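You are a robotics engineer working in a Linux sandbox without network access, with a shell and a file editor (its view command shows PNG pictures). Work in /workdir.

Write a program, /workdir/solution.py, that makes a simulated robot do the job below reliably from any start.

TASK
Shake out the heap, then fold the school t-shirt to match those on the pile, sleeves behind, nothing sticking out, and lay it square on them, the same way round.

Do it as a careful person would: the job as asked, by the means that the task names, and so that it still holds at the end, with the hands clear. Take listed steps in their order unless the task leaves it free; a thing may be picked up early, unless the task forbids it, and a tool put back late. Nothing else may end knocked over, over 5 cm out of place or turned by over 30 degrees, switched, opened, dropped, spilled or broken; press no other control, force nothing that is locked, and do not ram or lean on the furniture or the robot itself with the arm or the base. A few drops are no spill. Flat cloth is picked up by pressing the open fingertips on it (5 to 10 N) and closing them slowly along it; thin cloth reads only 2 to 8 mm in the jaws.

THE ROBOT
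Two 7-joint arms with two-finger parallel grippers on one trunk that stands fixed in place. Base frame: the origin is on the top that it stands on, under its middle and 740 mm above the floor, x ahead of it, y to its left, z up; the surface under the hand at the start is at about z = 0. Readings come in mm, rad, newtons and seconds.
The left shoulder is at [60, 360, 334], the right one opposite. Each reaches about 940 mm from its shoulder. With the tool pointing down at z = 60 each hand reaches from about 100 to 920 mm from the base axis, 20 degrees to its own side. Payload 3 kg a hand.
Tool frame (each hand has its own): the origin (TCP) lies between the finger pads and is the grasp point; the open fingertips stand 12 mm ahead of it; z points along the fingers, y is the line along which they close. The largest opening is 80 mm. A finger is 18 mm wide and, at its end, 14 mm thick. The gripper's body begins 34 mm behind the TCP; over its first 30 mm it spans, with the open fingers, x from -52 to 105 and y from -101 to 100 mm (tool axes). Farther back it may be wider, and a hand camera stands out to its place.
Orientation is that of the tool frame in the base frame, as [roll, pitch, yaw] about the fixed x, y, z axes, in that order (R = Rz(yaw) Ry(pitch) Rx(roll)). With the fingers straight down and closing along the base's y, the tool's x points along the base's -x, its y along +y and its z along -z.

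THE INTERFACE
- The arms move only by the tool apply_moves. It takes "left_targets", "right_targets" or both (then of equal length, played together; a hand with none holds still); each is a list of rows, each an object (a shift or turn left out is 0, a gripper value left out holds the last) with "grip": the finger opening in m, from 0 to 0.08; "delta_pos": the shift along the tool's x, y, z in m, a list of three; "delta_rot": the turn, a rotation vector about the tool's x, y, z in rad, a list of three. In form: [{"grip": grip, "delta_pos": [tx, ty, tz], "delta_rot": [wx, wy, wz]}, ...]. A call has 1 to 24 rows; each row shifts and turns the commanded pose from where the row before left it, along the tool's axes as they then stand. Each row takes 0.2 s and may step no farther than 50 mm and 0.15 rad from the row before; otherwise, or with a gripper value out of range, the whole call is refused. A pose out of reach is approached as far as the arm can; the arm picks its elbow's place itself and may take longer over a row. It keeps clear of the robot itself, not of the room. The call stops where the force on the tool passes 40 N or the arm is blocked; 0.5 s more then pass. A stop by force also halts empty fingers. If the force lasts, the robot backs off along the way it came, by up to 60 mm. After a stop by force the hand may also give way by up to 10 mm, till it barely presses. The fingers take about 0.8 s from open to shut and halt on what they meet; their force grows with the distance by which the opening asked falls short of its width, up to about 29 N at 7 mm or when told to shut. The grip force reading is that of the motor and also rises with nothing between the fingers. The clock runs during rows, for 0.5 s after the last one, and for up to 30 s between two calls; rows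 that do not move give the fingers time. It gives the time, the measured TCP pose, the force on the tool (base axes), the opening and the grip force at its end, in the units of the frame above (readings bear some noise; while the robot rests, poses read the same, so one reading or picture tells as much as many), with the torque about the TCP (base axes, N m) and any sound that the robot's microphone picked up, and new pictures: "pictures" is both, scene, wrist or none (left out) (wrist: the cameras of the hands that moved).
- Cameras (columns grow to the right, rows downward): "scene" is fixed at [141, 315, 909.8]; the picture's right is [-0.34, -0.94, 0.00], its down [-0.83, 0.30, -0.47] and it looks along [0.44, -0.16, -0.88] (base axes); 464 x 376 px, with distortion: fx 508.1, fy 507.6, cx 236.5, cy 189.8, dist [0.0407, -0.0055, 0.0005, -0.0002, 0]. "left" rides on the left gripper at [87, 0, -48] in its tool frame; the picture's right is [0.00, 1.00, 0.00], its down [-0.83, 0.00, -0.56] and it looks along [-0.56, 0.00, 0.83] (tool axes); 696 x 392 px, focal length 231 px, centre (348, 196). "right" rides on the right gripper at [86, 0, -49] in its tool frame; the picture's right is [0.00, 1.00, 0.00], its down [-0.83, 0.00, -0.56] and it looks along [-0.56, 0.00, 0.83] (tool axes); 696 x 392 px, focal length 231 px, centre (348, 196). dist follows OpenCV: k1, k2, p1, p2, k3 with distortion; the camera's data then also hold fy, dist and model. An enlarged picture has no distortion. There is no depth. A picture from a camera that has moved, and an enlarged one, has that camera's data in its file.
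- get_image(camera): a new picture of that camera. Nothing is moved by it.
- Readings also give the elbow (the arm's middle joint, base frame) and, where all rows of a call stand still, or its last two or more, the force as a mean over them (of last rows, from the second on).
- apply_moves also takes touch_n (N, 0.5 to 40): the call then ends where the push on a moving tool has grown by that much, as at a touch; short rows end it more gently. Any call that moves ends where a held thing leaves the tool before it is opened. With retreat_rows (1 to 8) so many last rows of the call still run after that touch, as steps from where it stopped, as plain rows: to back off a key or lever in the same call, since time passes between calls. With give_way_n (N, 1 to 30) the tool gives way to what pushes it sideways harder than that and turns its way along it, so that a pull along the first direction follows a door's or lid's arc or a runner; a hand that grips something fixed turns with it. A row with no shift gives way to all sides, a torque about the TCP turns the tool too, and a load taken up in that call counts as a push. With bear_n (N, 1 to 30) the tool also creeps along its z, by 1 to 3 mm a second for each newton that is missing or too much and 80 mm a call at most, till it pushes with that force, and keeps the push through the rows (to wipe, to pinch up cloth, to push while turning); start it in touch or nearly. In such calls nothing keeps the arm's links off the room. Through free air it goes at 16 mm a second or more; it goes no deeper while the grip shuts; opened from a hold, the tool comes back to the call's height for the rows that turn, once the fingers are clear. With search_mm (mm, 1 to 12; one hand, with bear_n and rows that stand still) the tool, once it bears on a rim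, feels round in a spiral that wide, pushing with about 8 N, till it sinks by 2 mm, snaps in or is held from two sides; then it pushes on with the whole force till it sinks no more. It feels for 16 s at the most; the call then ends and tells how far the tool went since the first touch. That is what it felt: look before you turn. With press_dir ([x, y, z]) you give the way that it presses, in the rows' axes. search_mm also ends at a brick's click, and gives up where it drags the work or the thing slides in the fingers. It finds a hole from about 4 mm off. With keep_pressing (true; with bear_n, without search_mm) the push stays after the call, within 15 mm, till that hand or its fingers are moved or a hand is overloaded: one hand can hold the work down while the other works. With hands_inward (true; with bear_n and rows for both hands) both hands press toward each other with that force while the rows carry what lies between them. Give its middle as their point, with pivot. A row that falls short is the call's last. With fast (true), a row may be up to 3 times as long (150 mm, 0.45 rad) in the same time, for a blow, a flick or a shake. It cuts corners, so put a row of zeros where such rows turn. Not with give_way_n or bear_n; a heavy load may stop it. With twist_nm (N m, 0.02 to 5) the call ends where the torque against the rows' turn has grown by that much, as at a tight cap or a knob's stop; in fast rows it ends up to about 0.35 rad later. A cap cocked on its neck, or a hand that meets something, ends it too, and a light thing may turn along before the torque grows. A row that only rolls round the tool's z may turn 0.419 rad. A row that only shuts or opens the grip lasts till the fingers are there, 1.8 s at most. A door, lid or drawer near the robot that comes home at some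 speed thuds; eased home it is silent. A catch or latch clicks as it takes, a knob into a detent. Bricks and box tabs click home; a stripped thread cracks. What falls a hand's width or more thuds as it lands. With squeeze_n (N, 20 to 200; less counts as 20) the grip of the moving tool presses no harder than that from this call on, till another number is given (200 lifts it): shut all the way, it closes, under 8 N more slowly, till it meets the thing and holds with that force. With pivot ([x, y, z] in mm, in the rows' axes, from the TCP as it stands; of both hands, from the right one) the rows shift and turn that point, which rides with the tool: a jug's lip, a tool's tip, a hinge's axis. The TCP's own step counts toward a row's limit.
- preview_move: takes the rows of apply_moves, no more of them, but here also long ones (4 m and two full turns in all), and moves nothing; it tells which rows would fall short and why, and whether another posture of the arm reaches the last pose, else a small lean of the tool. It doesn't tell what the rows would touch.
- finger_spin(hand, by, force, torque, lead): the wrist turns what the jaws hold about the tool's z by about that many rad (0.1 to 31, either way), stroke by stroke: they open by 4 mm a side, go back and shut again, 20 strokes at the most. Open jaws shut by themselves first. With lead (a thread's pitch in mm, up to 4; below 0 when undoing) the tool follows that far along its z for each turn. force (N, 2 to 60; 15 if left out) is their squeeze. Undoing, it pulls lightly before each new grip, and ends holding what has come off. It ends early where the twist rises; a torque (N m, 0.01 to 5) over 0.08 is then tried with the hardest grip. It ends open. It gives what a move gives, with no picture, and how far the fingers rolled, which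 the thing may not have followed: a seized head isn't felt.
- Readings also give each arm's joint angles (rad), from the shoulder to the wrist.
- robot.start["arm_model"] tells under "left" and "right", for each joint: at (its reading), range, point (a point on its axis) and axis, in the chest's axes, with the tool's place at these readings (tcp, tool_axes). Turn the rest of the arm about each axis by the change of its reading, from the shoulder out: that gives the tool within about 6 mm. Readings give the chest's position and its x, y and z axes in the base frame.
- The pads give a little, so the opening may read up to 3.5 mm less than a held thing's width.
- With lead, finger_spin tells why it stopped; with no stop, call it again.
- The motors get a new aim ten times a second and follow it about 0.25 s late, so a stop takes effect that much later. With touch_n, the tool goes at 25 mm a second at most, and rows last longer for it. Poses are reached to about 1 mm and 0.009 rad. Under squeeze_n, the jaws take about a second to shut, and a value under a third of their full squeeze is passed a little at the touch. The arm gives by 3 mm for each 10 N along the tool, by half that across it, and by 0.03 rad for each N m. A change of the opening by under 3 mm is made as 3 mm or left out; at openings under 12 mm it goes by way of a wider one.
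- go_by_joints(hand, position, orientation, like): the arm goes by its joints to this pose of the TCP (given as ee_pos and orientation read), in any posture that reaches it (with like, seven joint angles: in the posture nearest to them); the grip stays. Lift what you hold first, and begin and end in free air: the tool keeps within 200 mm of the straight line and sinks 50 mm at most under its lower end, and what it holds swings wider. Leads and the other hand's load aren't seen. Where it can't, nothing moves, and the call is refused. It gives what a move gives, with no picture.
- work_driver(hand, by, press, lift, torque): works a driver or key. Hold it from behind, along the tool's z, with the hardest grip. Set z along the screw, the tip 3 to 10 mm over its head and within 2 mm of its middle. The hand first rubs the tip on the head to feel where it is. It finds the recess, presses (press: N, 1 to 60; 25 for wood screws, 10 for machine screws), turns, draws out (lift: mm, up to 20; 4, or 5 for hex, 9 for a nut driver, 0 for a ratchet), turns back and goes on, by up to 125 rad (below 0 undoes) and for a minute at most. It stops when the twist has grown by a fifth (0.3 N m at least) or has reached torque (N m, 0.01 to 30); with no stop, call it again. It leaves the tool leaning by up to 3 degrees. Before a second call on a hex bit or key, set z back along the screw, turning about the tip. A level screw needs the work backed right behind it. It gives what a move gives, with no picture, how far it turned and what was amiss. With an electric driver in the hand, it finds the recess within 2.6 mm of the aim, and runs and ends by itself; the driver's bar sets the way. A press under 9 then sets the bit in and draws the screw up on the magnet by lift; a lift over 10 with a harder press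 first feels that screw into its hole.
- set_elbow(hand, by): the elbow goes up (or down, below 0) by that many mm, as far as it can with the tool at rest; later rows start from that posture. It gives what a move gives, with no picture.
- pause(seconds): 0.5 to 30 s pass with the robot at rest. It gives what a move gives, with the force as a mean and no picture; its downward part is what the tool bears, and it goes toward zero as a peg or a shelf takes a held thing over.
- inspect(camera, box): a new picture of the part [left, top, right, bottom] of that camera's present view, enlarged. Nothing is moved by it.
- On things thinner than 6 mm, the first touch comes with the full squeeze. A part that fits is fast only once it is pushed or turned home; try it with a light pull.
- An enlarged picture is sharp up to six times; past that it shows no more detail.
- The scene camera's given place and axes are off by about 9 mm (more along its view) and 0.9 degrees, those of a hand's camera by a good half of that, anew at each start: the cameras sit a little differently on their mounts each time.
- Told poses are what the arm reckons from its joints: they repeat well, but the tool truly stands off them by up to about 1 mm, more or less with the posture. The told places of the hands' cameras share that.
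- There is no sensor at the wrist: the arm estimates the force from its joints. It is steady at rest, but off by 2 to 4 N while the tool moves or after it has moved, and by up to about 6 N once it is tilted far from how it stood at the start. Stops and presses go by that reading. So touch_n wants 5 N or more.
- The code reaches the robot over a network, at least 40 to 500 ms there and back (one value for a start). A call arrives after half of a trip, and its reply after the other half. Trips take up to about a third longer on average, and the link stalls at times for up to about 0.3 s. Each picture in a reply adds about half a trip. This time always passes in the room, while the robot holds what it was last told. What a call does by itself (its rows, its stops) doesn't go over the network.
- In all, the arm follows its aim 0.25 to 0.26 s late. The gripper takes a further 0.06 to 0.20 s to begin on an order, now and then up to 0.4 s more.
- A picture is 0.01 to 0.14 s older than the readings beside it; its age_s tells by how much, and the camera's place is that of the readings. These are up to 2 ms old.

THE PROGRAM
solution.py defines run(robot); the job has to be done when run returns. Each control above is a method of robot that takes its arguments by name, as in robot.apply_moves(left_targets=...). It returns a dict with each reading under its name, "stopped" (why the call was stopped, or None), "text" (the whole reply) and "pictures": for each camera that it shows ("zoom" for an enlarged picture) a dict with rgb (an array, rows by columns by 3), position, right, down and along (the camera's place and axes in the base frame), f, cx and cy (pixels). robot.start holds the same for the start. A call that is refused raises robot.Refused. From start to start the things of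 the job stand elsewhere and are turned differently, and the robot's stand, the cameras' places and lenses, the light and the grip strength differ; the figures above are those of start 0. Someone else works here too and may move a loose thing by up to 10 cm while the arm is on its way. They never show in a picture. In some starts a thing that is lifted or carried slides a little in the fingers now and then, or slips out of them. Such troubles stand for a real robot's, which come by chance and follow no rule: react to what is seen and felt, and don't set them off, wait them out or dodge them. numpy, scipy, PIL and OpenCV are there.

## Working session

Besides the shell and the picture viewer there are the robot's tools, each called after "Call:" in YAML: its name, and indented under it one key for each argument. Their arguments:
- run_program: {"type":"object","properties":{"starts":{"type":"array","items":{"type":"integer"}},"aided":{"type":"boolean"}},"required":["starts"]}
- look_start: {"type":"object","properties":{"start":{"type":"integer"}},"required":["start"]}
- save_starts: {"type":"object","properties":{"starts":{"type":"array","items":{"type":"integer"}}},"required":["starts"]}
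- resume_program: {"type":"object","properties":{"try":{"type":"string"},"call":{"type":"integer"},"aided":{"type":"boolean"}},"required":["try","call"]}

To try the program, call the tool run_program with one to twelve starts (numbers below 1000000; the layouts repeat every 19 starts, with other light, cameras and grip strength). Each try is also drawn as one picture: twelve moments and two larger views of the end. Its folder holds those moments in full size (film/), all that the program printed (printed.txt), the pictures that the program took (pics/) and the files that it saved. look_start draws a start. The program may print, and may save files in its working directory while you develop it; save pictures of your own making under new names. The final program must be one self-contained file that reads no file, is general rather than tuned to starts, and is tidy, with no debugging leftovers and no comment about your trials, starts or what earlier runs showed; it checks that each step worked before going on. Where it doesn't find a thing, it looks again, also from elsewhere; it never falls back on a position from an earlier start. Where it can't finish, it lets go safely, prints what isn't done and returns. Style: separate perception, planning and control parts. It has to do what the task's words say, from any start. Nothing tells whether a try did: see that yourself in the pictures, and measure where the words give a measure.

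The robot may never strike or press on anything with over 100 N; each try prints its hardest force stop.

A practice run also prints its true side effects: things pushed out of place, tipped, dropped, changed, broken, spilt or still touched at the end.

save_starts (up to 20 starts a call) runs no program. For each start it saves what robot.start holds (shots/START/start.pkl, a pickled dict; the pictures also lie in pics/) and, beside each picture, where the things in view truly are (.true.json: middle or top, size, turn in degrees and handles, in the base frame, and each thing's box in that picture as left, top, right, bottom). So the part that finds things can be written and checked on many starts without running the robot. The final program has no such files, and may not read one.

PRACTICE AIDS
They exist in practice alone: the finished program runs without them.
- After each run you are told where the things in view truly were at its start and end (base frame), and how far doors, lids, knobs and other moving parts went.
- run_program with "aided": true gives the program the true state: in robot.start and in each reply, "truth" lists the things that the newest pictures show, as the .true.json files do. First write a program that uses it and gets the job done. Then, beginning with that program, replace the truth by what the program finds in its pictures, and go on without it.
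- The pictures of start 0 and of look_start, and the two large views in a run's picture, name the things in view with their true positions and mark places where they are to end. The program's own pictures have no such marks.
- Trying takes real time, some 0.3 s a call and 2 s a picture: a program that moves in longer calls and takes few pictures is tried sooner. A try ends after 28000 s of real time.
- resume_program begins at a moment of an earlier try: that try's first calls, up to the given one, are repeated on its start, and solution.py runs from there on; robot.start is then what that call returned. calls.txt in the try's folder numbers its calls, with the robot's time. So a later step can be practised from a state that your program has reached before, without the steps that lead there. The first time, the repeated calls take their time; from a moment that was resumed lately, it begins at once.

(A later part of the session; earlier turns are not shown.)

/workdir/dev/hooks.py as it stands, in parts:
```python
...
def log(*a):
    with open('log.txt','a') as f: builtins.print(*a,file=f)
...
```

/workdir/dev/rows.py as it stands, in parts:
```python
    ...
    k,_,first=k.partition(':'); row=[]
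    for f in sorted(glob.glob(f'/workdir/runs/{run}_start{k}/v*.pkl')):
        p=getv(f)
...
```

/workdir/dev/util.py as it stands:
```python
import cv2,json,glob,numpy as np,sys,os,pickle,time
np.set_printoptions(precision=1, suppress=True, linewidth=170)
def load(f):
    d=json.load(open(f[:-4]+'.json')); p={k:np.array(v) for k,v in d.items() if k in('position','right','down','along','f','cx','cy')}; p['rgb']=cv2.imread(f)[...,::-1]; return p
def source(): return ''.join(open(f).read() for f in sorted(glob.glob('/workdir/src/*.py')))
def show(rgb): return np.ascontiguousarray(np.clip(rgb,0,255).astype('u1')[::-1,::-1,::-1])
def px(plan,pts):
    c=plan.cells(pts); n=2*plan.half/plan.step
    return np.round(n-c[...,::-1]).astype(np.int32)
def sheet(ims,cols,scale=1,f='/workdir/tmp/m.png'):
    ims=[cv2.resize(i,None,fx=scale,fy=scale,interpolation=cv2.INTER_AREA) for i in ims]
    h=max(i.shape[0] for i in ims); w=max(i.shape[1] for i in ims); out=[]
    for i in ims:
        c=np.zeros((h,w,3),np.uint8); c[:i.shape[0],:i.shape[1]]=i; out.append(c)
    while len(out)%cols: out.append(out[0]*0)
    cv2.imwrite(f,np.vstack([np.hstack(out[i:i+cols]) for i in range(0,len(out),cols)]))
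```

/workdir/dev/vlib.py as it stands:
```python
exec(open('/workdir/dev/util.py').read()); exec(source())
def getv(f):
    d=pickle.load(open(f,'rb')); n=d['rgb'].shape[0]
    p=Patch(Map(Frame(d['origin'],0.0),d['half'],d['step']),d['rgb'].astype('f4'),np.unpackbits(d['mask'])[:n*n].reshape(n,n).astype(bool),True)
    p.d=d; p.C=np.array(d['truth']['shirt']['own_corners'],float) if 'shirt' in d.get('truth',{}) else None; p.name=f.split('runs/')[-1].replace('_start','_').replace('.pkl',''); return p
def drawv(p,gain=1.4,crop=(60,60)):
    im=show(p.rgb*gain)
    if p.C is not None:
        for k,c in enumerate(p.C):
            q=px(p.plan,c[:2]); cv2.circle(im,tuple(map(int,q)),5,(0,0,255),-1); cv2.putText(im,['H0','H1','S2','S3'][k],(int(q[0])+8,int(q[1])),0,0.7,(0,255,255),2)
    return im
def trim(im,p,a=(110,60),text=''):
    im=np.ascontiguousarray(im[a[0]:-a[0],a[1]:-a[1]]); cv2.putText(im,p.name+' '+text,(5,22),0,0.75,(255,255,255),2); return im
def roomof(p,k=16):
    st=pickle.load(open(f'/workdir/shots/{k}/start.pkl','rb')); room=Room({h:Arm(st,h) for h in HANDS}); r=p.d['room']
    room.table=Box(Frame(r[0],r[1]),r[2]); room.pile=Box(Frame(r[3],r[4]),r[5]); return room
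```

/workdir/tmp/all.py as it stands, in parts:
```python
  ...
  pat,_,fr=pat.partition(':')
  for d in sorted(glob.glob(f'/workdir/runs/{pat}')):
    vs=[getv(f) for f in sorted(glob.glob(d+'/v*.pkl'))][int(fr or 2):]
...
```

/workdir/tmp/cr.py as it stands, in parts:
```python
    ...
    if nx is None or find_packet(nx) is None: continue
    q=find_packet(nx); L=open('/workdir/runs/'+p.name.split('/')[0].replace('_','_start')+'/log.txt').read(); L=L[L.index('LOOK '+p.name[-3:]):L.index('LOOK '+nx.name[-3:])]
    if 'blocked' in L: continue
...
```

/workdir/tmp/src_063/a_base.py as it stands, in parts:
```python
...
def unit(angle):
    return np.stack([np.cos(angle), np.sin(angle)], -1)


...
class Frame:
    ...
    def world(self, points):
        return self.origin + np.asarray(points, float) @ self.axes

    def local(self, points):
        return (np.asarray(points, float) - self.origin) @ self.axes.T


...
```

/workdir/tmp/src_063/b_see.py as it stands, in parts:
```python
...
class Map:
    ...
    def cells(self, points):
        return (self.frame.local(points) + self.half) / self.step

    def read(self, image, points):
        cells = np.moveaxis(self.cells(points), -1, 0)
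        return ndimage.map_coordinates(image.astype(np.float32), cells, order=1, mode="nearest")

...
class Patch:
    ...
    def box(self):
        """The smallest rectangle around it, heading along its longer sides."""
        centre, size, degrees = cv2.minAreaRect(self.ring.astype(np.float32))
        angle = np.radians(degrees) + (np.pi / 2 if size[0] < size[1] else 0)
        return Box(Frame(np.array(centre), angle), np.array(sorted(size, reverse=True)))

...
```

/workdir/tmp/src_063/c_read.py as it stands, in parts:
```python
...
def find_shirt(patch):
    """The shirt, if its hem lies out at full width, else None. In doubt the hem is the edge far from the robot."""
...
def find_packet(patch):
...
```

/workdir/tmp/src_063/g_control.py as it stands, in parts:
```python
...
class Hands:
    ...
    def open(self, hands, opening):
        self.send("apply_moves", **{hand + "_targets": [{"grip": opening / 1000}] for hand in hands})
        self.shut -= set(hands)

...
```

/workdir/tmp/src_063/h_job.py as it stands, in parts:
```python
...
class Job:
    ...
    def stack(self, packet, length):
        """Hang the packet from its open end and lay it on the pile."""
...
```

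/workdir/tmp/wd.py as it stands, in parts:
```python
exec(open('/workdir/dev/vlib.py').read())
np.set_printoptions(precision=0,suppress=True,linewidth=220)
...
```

View /workdir/tmp/m.png

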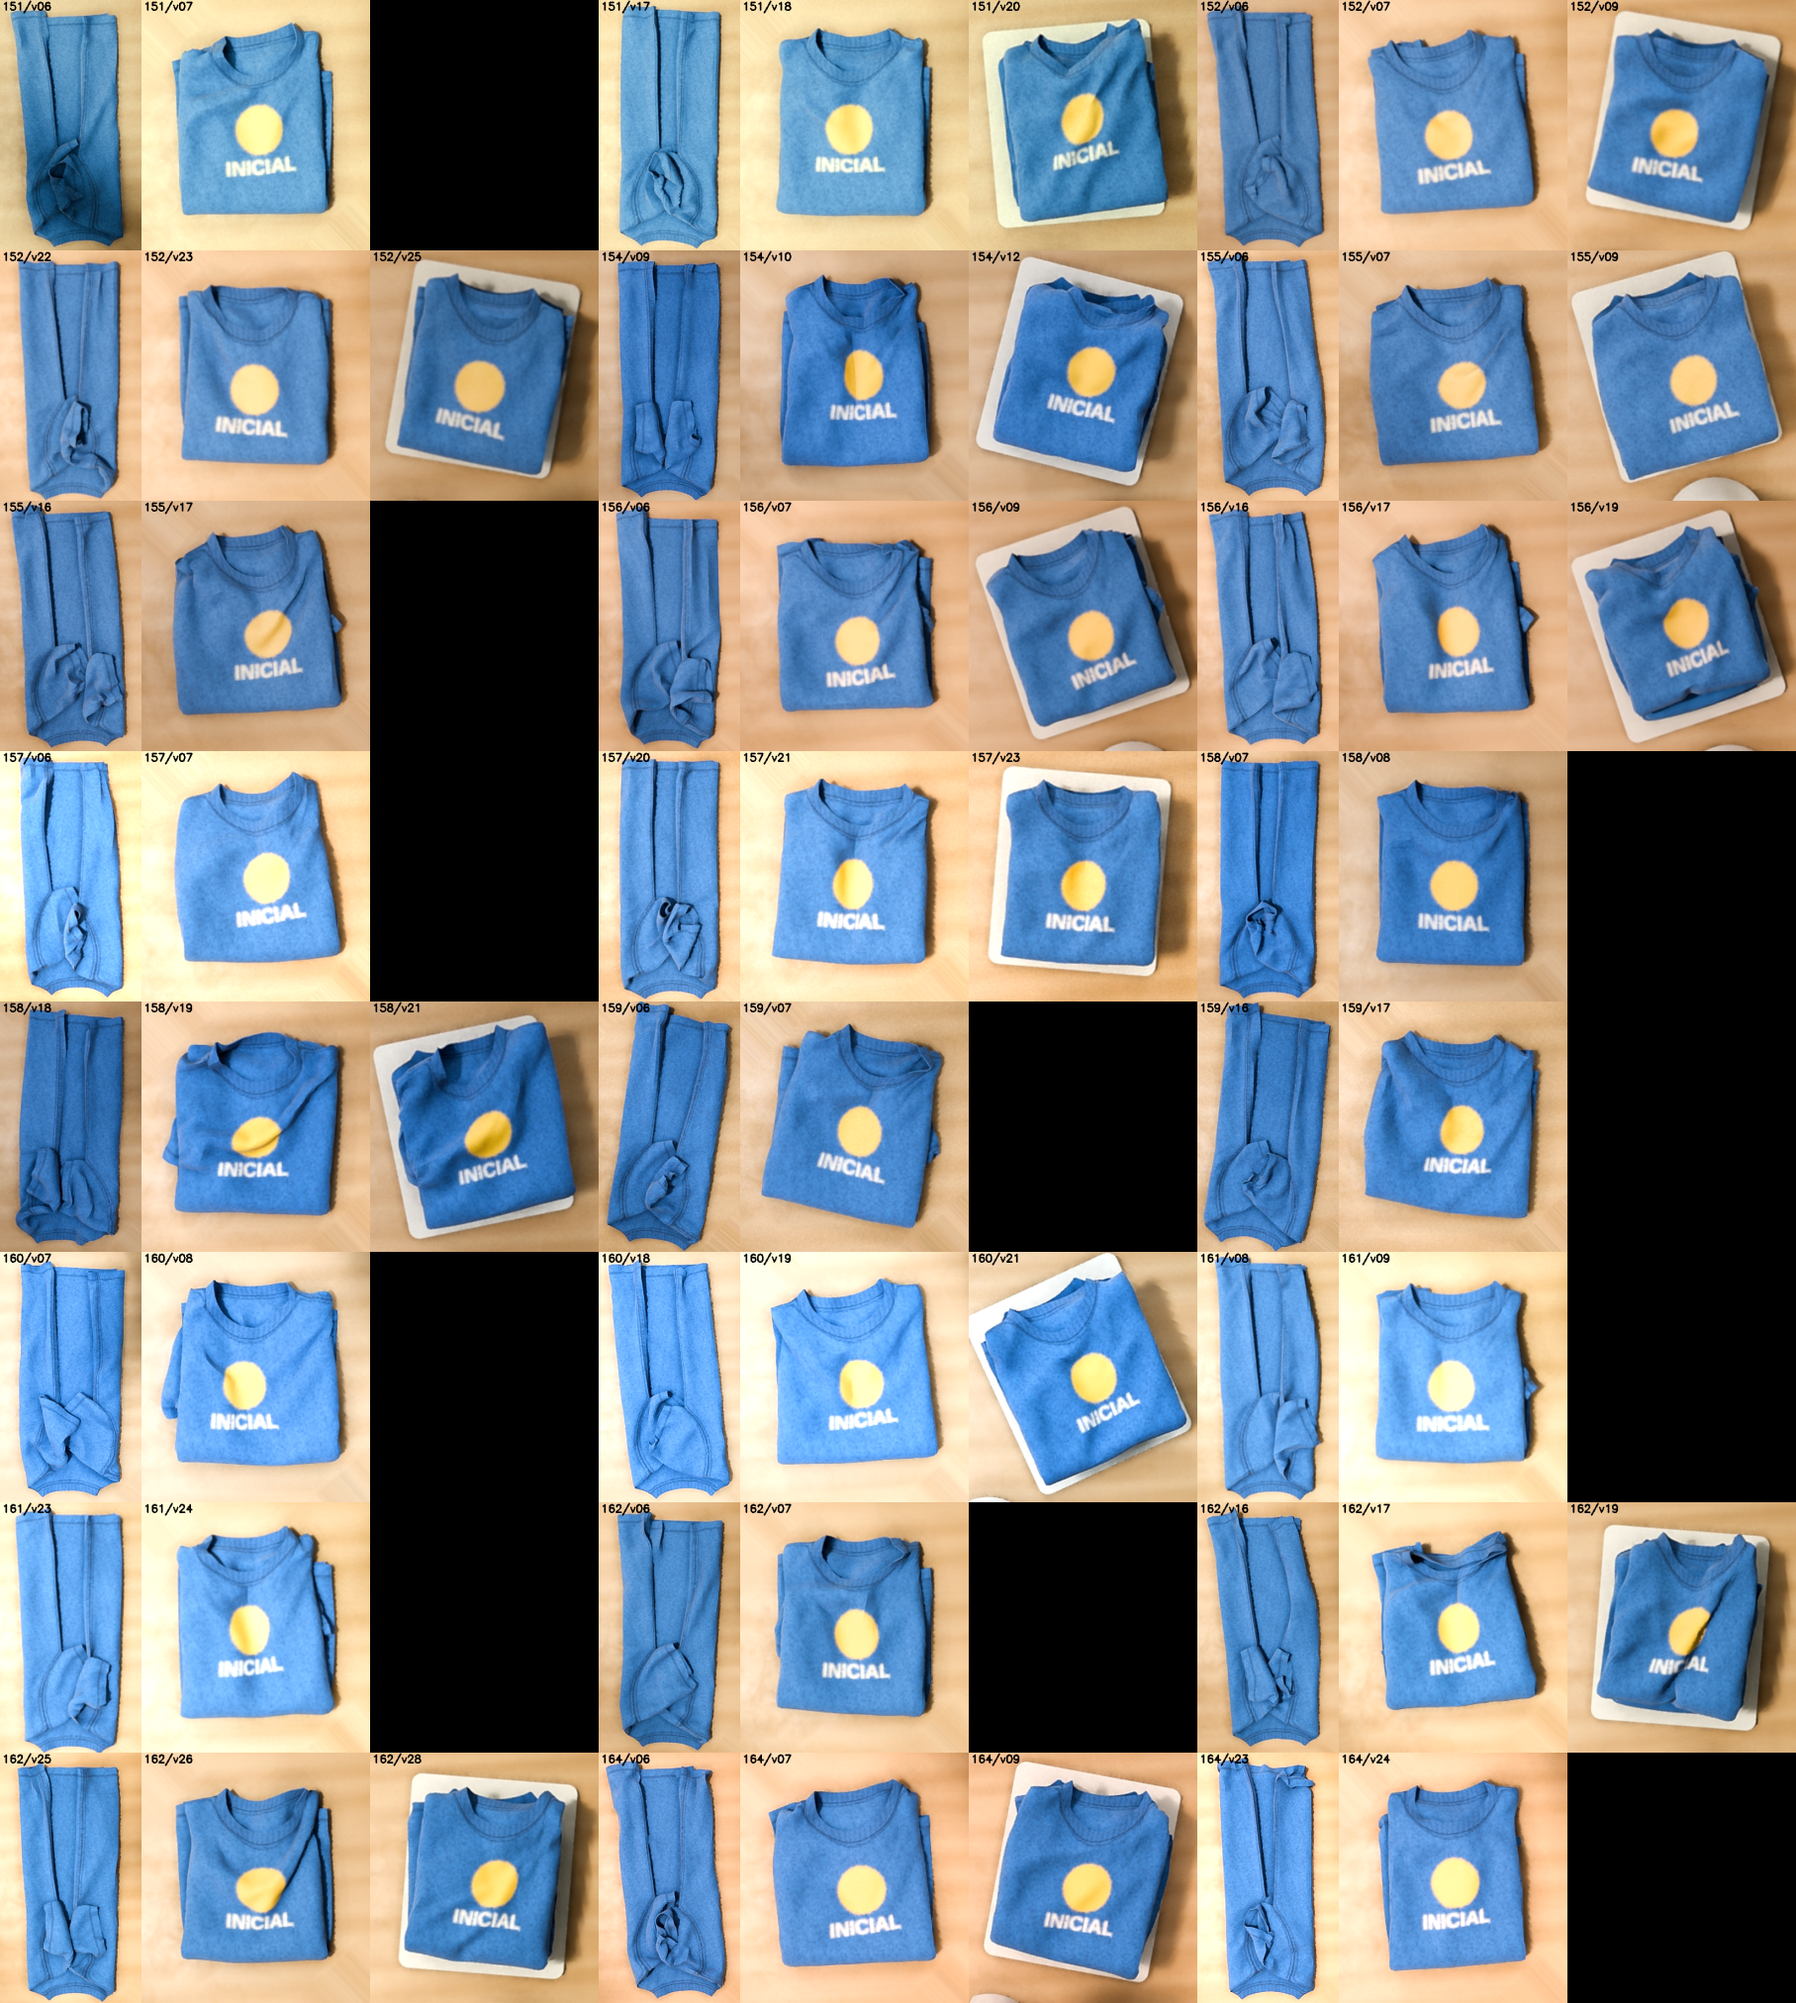

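```bash
cd /workdir; cat > tmp/sl.py <<'EOF'
# shoulder part of flat, first fold, strip; packet
exec(open('/workdir/dev/vlib.py').read())
import re
ims=[]
def crop(p,fr,x0,x1,w,st=1.0):
    g=np.stack(np.meshgrid(np.arange(x1,x0,-st),np.arange(w,-w,-st),indexing='ij'),-1)
    c=p.plan.cells(fr.world(g)); im=np.stack([ndimage.map_coordinates(p.rgb[...,i],[c[...,0],c[...,1]],order=1) for i in (2,1,0)],-1)
    return np.clip(im*170/np.median(p.rgb[...,2][p.mask]),0,255).astype('u1').copy()
for n in sys.argv[2:]:
    run,k,i=n.split('_'); i=int(i); d=f'/workdir/runs/{run}_start{k}'
    v=[getv(f'{d}/v{j:02d}.pkl') for j in range(i-3,i+1)]
    s=find_shirt(v[0]); log=open(d+'/log.txt').read(); row=[]
    for j,w in ((0,250),(1,250),(2,120)):
        im=crop(v[j],s.hem,-450,-200,w)
        seg=log.split(f'LOOK v{i-3+j:02d}')[1].split('LOOK')[0]
        m=re.findall(r'plan_side_fold [\d.]+s \(-?\d+, (\{.*\})\)',seg)
        if m and j<2:
            for h,key in eval(m[-1].replace('array','np.array')).items():
                q=s.hem.local(key[:2]); u=unit(key[3]+np.pi/2-s.hem.angle); P=lambda q:(int(w-q[1]),int(-200-q[0]))
                cv2.line(im,P(q-20*u),P(q+20*u),(0,0,255),2); cv2.circle(im,P(q),4,(0,255,255),-1)
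        row.append(im)
    pk=find_packet(v[3]); row.append(crop(v[3],pk.box.frame,-120,130,125))
    im=np.concatenate(row,1); cv2.putText(im,n,(4,18),0,0.7,(0,0,0),2); ims.append(im)
sheet(ims,2,float(sys.argv[1]))
EOF
python tmp/sl.py 0.66 063_155_17 063_156_17 063_159_07 063_160_08 063_161_09 063_161_24 063_158_19 063_156_07 063_157_07 063_159_17 063_155_07 063_162_17 063_158_08 063_152_23 063_151_18 063_164_07 062_146_07 062_138_07
```

```text
(no output)
```

View /workdir/tmp/m.png

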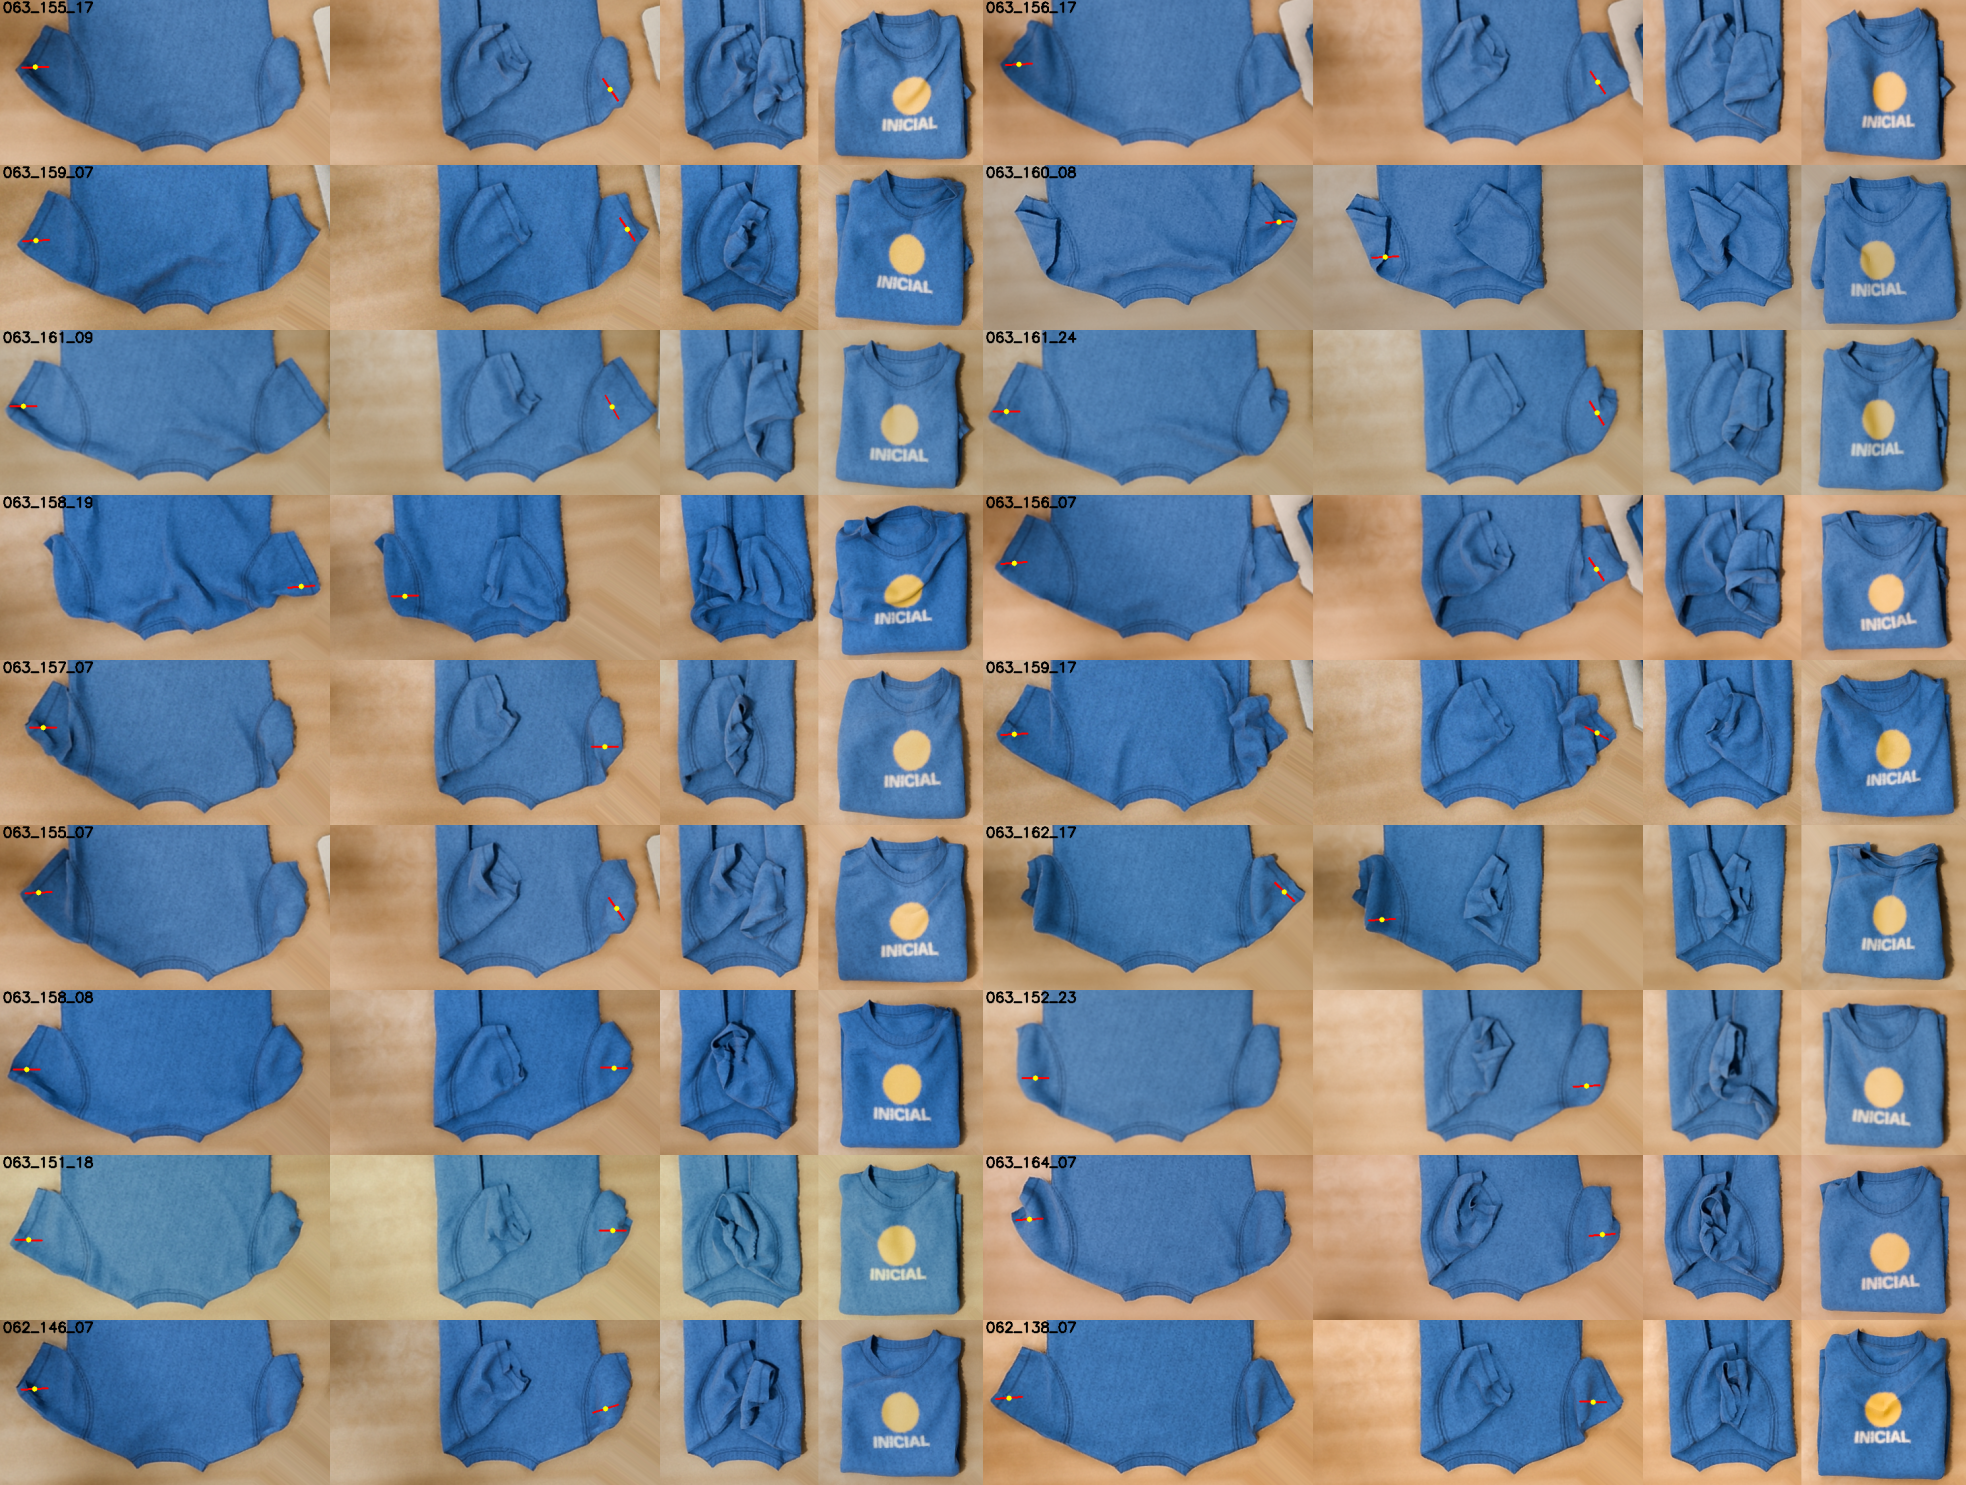

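```bash
cd /workdir; cat > tmp/rs.py <<'EOF'
# restart sequences: views from a restart's first shake to flat
exec(open('/workdir/dev/vlib.py').read())
sc=float(sys.argv[1]); N=int(sys.argv[2]); ims=[]
for pat in sys.argv[3:]:
  for d in sorted(glob.glob(f'/workdir/runs/{pat}')):
    vs=[getv(f) for f in sorted(glob.glob(d+'/v*.pkl'))]
    for p in vs:
        st=p.d['steps']
        if p.d['kind']!='look' or 'flat' not in st or st[-1] in('fold','flat'): continue
        im=show(p.rgb*190/np.median(p.rgb[...,2][p.mask])); n=im.shape[0]//2
        im=np.ascontiguousarray(im[n-270:n+270,n-300:n+300]); cv2.putText(im,p.name[4:].replace('/v','.')+' '+st[-1][:5],(4,50),0,2.0,(0,0,255) if st[-2] in('fold','stack') else (0,0,0),5); ims.append(im)
sheet(ims,N,sc)
EOF
python tmp/rs.py 0.25 13 '063_*'
```

```text
(no output)
```

View /workdir/tmp/m.png

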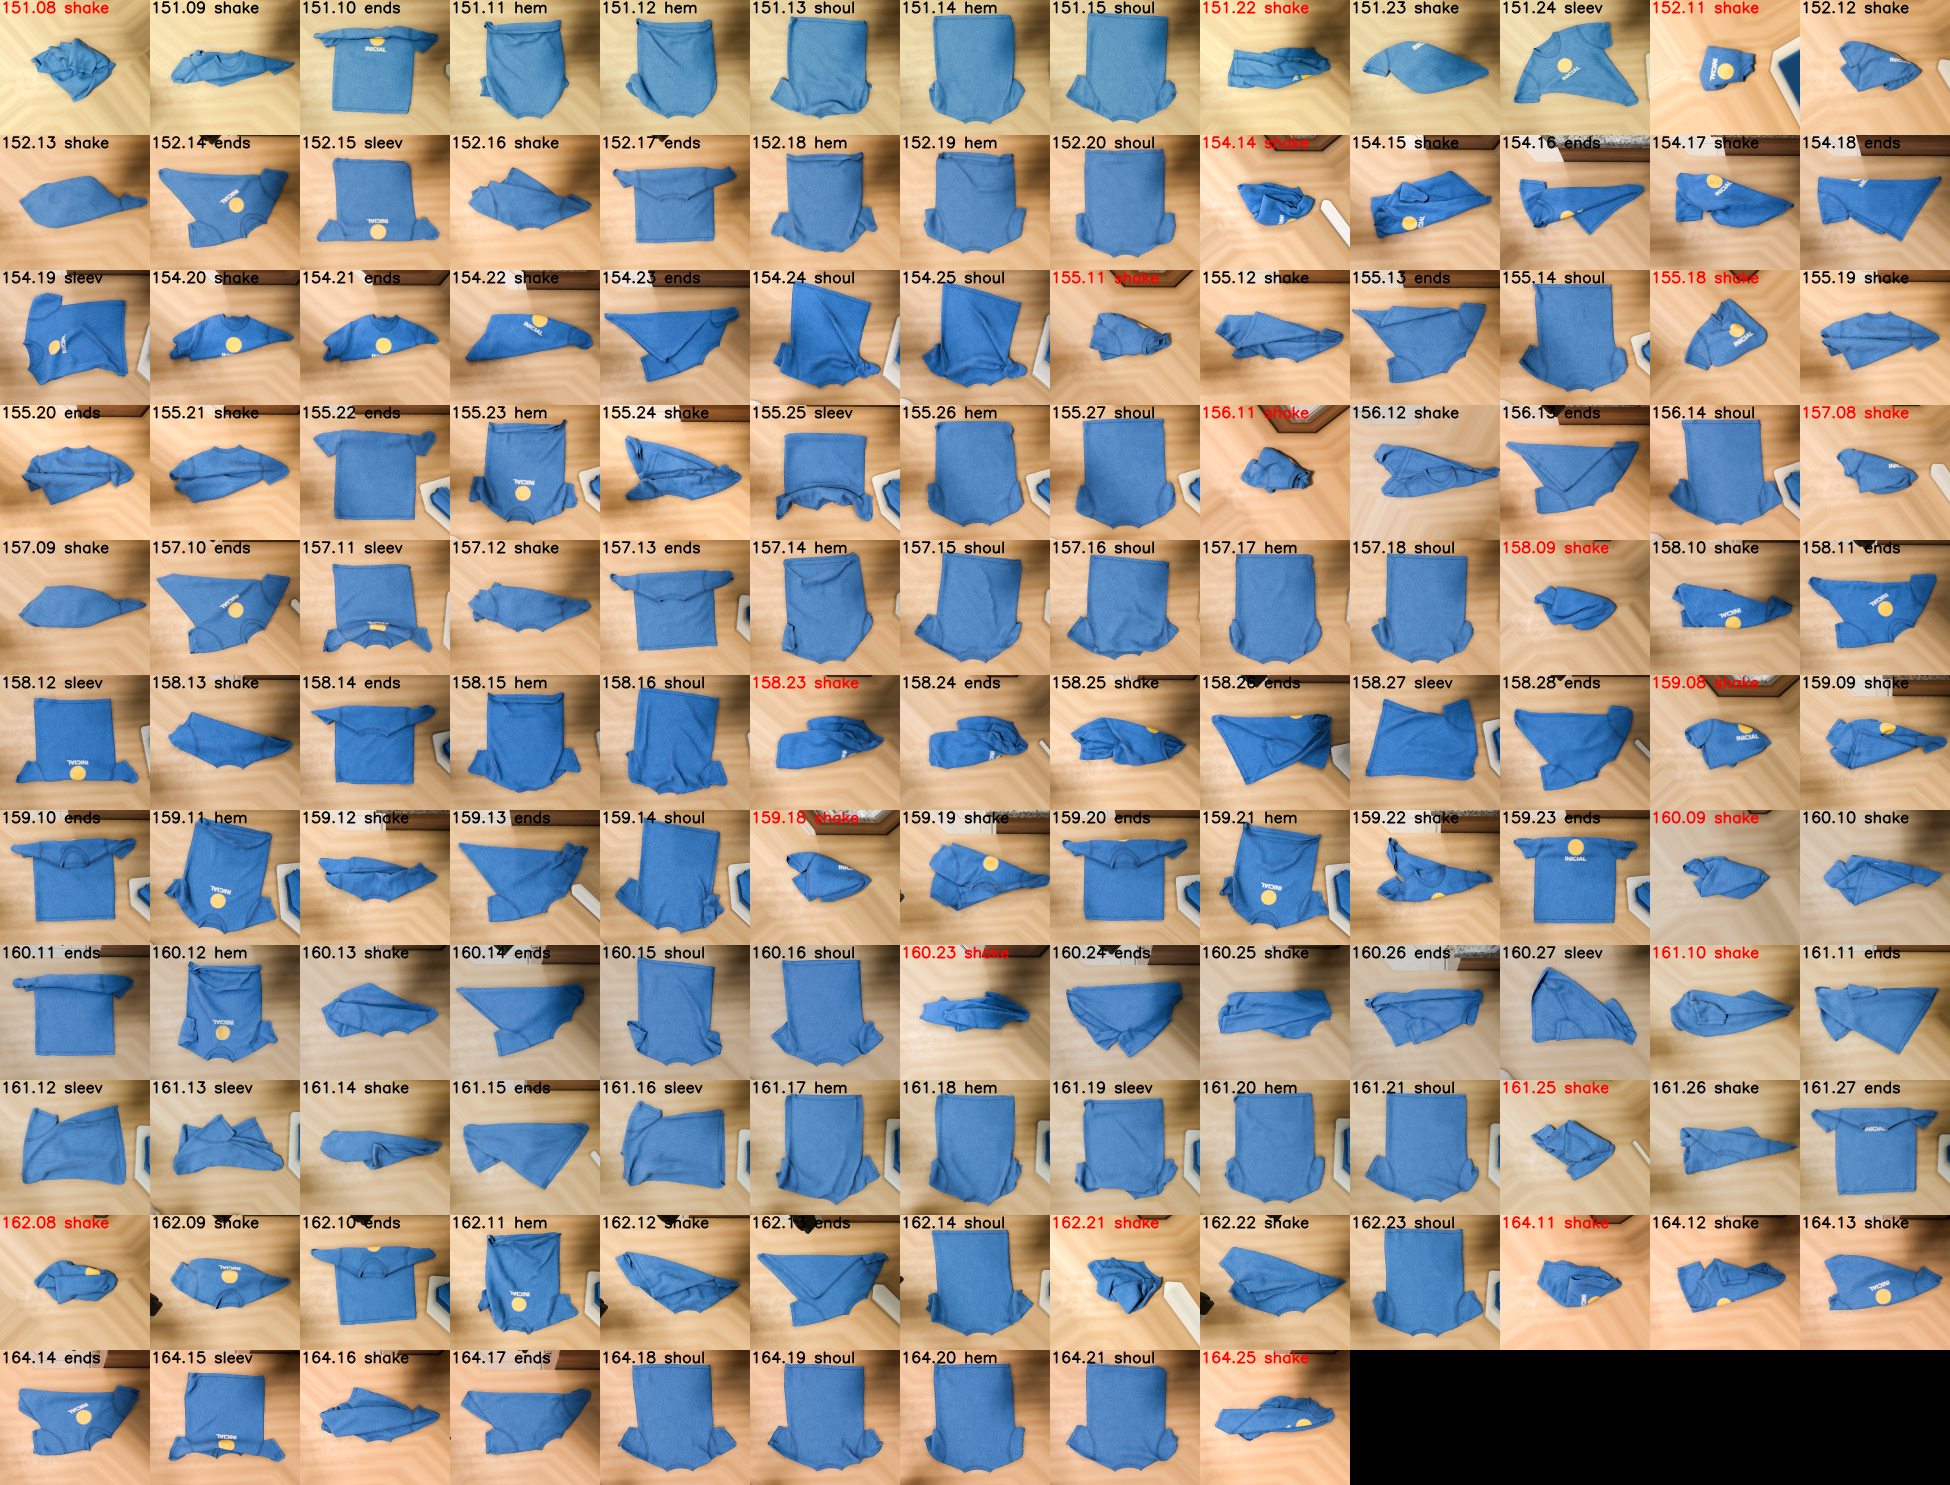

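```bash
cd /workdir; wc -l src/*.py; cat src/f_fold.py
```

```text
   83 src/a_base.py
  248 src/b_see.py
  244 src/c_read.py
  278 src/d_arm.py
  204 src/e_plan.py
  177 src/f_fold.py
  217 src/g_control.py
  358 src/h_job.py
 1809 total


# The shirt is folded face down, hem away from the robot: first each side onto the back, then the collar end
# onto the hem, which turns the front up. That packet is hung from its open end and laid on the pile.

HEM_GRIP = 20.0         # how far from the hem the shirt is taken at its corners
SHOULDER_GRIP = 150.0   # how far from its middle the shirt is taken at its shoulders
HANDS_APART = 134.0     # how near the hands may come, side by side
SPREAD = 6.0            # how far each then moves out, to keep the cloth between them taut
BEND = 22.0             # the length of cloth that the last fold takes up
BITE = 43.0             # how much of each layer the fingers need to lift the packet
TILT = 0.22             # lets one finger reach the table while the other stands on the packet
APART = 0.13            # how far hands that work side by side lean away from each other


def plan_hang_near(room, grips, frame, drop):
    """Hang the shirt from two grips and lay it in a frame, or as near to that as the hands can."""
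    for ahead, left in ((0, 0), (-10, 0), (10, 0), (-10, 20), (-10, -20), (-25, 0)):
        near = Frame(frame.world([ahead, left]), frame.angle)
        plan = plan_hang(room, grips, near, norm(grips[0].point - grips[1].point), drop)
        if plan:
            return plan[0] - abs(ahead), plan[1], near
    return None


def plan_by_hem(room, shirt, face, place):
    """Hang the shirt from the corners of its hem and lay it out, face down if its face is known."""
    grips = [edge_grip(shirt.hem.world(shirt.corner(side)), shirt.hem.angle + np.pi + side * np.pi / 4, depth=30, leeway=np.pi / 4)
             for side in SIDES[::-face or int(np.sign(np.cos(shirt.hem.angle)))]]
    return plan_hang_near(room, grips, Frame(place.world([-HEM_GRIP, 0]), place.angle), DROP_HEM)


def plan_by_shoulders(room, neck, face, place, patch=None):
    """Hang the shirt from its shoulders and lay it out face down."""
    back = 0.45 * SHOULDER_GRIP - 19
    grips = []
    for side in SIDES[::face]:
        point = neck.world([back, side * SHOULDER_GRIP])
        grips.append(edge_grip(patch.nearest(point) if patch else point, neck.angle - side * 0.4, depth=24, leeway=1.08))
    return plan_hang_near(room, grips, Frame(place.world([back + 22 - FULL_LENGTH, 0]), place.angle + np.pi), DROP_SHOULDERS)


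def arc(key, end, rise, sweep, roundness=1.0):
    """Key poses that carry an edge over a fold, set it down at the end point and stroke on over it."""
    t, span = np.linspace(0, 1, 9)[1:], end - key[:3]
    shares = roundness * (1 - np.cos(np.pi * t)) / 2 + (1 - roundness) * t
    keys = [shifted(key, span[:2] * share, span[2] * share + rise * up) for share, up in zip(shares, np.sin(np.pi * t))]
    return keys + stroked(keys[-1], span, sweep)


def plan_side_fold(room, shirt, side, line):
    """Fold one side onto the back, so far from the shirt's axis, by a point near the hem and by the sleeve.

    Fingers that close along the edge gather in cloth from farther inside, so they have less far to go.
    A hand may lean, to keep clear of what lies beside the shirt.
    """
    hem, corner, sleeve = shirt.hem, shirt.corner(side), shirt.sleeve(side)
    back = HEM_GRIP - min(corner[0], 0)
    sleeve = [sleeve[0] + 8, side * shirt.reach(side, -sleeve[0] - 8)]
    at_hem = [(0.0, side_grip(hem, (-back, side * max(shirt.reach(side, back + 6), abs(corner[1]))), side, depth=24, leeway=0.5, opening=36))]
    at_sleeve = [(0.2 * (depth - 26), side_grip(hem, sleeve, side, depth=depth, leeway=np.pi / 2, opening=40))
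                 for depth in np.arange(26, max(abs(sleeve[1]) - 170, 27), 18)]
    plans = []
    for hands in (HANDS, HANDS[::-1]):
        options = {hand: [] for hand in hands}
        for hand, grips, pull in zip(hands, (at_hem, at_sleeve), (6.0, 0.0)):
            for extra, grip in grips:
                back, out = hem.local(grip.point)
                for cost, keys in grip.starts():
                    ahead = unit(keys[0][3])
                    along = abs(ahead @ hem.axes[1])
                    end = np.r_[hem.world([back + pull, 2 * side * line - out + side * 45 * along ** 2]), 25]
                    keys += arc(keys[2], end, 0.4 * norm(end[:2] - grip.point), 25.0)
                    options[hand] += [(cost + extra - 30 * abs(tip), [room.arms[hand].tipped(key, tip * ahead) for key in keys])
                                      for tip in (0.0, 0.2, -0.2)]
        plans.append(room.choose(options, 15))
    return best_plan(plans)


def side_by_side(left, right):
    """Two places across a strip, moved apart as far as the hands need."""
    return np.array([left, right]) + np.array(SIDES) * max(HANDS_APART - left + right, 0) / 2


def plan_half_fold(room, strip, size):
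    """Turn the collar end of the strip over onto the hem end, so that the packet gets this size.

    Where it would lie too near the table's rim to be picked up, the hands first rise high enough to drag the hem in.
    Their wrists lean apart, and away from the foot of an arm that stands near the shoulders.
    """
    hem = strip.hem
    fold = size[0] + 14 - strip.length
    across = side_by_side(*(side * min(strip.reach(side, strip.length - 55) - 14, side * strip.neck() + 80) for side in SIDES))
    backs = [max(strip.end(y), 4 - strip.length) + 28 for y in across]
    aside = np.sign(hem.world([backs[0], 0])[1]) * hem.axes[1]
    packets = ((drag, Box(Frame(hem.world([fold - drag + size[0] / 2, 0]), hem.angle), size)) for drag in range(-24, 100, 12))
    needed = next((drag for drag, packet in packets if plan_lift(room, packet, size[0], strip.length)), None)
    for spare, lean in itertools.product((36, 24, 48, 12, 0) if needed is not None else (), (0, 0.12, 0.24)):
        drag = np.clip(needed + spare, 0, 115)
        options = {hand: [] for hand in HANDS}
        for (hand, arm), side, back, y in zip(room.arms.items(), SIDES, backs, across):
            start, end = hem.world([[x - drag, y + side * SPREAD] for x in (back, 2 * fold - back - 0.16 * drag)])
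            for cost, keys in Grip(hem.world([back, y]), hem.angle, leeway=0, opening=42, height=TOUCH + 4).starts():
                keys.append(shifted(keys[2], side * SPREAD * hem.axes[1], 12 + 9.7 * drag ** (2 / 3)))
                leaning = [arm.tipped(key, lean * aside + TILT / 2 * hem.axes[0]) for key in keys]
                for sweep, tip in ((52, 0.0), (52, 0.25), (40, 0.25), (25, 0.25)):
                    way = arc(pose(start, 30, keys[2][3]), np.r_[end, 36], 0.42 * norm(end - start), sweep, 0.0)[2:]
                    way = [arm.tipped(key, [ahead, -APART * side] @ hem.axes) for key, ahead in zip(way, [0] * 6 + [tip] * 2)]
                    options[hand].append((cost + drag / 10 - sweep / 2 + 8 * tip + abs(spare - 36) / 2, leaning + way))
        plan = room.choose(options, 15, give=30)
        if plan:
            return *plan, drag, fold
    return None


def plan_lift(room, packet, top, length):
    """Take all layers of a packet at its open end and hang it over the pile; gives also how far it hangs down.

    Its upper half is so long, of a strip of this length.
    """
    frame, pile, half = packet.frame, room.pile.frame, packet.size[0] / 2
    depth = np.clip(2 * half + BITE - min(top - 4, length - BEND - 6 - top), 44, 90)
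    drop = 2 * half - depth + 8
    turn, high, options = wrap(pile.angle - frame.angle), PILE_TOP + drop + 55, {}
    for (hand, arm), side, y in zip(room.arms.items(), SIDES, side_by_side(*(side * (packet.size[1] / 2 - 22) for side in SIDES))):
        options[hand] = []
        for cost, keys in Grip(frame.world([half - depth, y]), frame.angle + np.pi, leeway=0, opening=min(depth, 78), height=TOUCH + 8).starts():
            last = pose(pile.world([20, y + side * SPREAD]), high, keys[2][3] + turn)
            keys += [at_height(keys[2] + share * (last - keys[2]), z) for share, z in ((0.02, 70), (0.14, 160), (0.33, high))]
            for tilt, back in itertools.product((TILT, TILT / 2), (0, 0.3, 0.6)):
                options[hand].append((cost + 10 * back - 120 * tilt, [arm.tipped(key, [-tilt, -APART * side] @ frame.axes) for key in keys]
                                      + [arm.tipped(last, [-back, -APART * side] @ pile.axes)]))
    plan = room.choose(options, 15, give=40)
    return plan and (*plan, drop)


def folding_place(room, size):
    """The frame for the hem of the flat shirt that leaves the hands most room for all folds, even if it lands a little off."""
    def shirt_at(hem, ahead):
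        return Shirt(None, Frame(hem.world([ahead, 0]), hem.angle), FLAT_WIDTH)

    def rated(hem):
        merits = [plan[0] for plan in itertools.takewhile(bool, (planner(hem) for planner in planners))]
        if len(merits) == len(planners):
            return min(merits) + 0.1 * sum(merits) - 30 * abs(hem.angle) + min(room.free(hem.world(FLAT_SHIRT)).min(), 15), hem
        return None

    planners = [lambda hem: plan_side_fold(room, shirt_at(hem, 12), -1, size[1] / 2),
                lambda hem: plan_side_fold(room, shirt_at(hem, 0), 1, size[1] / 2),
                lambda hem: plan_by_shoulders(room, Frame(hem.world([40 - FULL_LENGTH, 0]), hem.angle), -1, hem)]
    pinches = [("left", (0, 135)), ("right", (0, -135)), ("left", (-400, 78)), ("right", (-400, -78))]
    spots = filter(None, map(rated, places(room, FLAT_SHIRT[::25], around(0.0, 0.3), pinches)))
    while batch := list(itertools.islice(spots, 8)):
        for _, hem in sorted(batch, key=lambda pair: -pair[0]):
            if plan_half_fold(room, shirt_at(hem, 8), size):
                return hem
    raise Trouble("no room on the table to lay the shirt out")


def plan_lay_on_pile(room, holding, length, drop):
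    """Ways to set the hanging packet's fold on the near end of the pile and lay it down from there, best first.

    Near the fold the hands tip their fingers toward it and toward each other, to make room for the arms.
    """
    pile, half, plans = room.pile.frame, length / 2, []
    across = pile.local([arm.on_hand(holding[hand], FINGERTIPS).mean(0)[:2] for hand, arm in room.arms.items()])[:, 1]
    for short, tips in itertools.product((8, 22, 36), itertools.product((0.2, 0.4, 0.6), (0.0, 0.2, 0.4))):
        heel = short - half
        way = [(heel, drop + 48, 1.0), (heel, drop + 16, 1.0), (heel + 0.2 * drop, 0.88 * drop + 20, 1.0),
               (0.6 * drop - half, 0.63 * drop + 30, 0.7), (0.87 * drop - half, 0.34 * drop + 34, 0.3), (drop - half - 12, 38, 0.0)]
        options = {hand: [] for hand in HANDS}
        for (hand, y, tip), back in itertools.product(zip(HANDS, across, tips), (0.0, 0.3, 0.6, 0.85)):
            keys = [room.arms[hand].tipped(pose(pile.world([x, y]), PILE_TOP + z, holding[hand][3]),
                                           [-back * share, -np.sign(y) * tip * max(share, 0.6)] @ pile.axes) for x, z, share in way]
            options[hand].append((short / 5 + 3 * back + 6 * tip, [holding[hand]] + keys + stroked(keys[-1], pile.axes[0], 45, 35)))
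        plans.append(room.choose(options, 25, 60))
    return [{hand: keys[1:] for hand, keys in ways.items()} for _, ways in sorted(filter(None, plans), key=lambda plan: -plan[0])]
```

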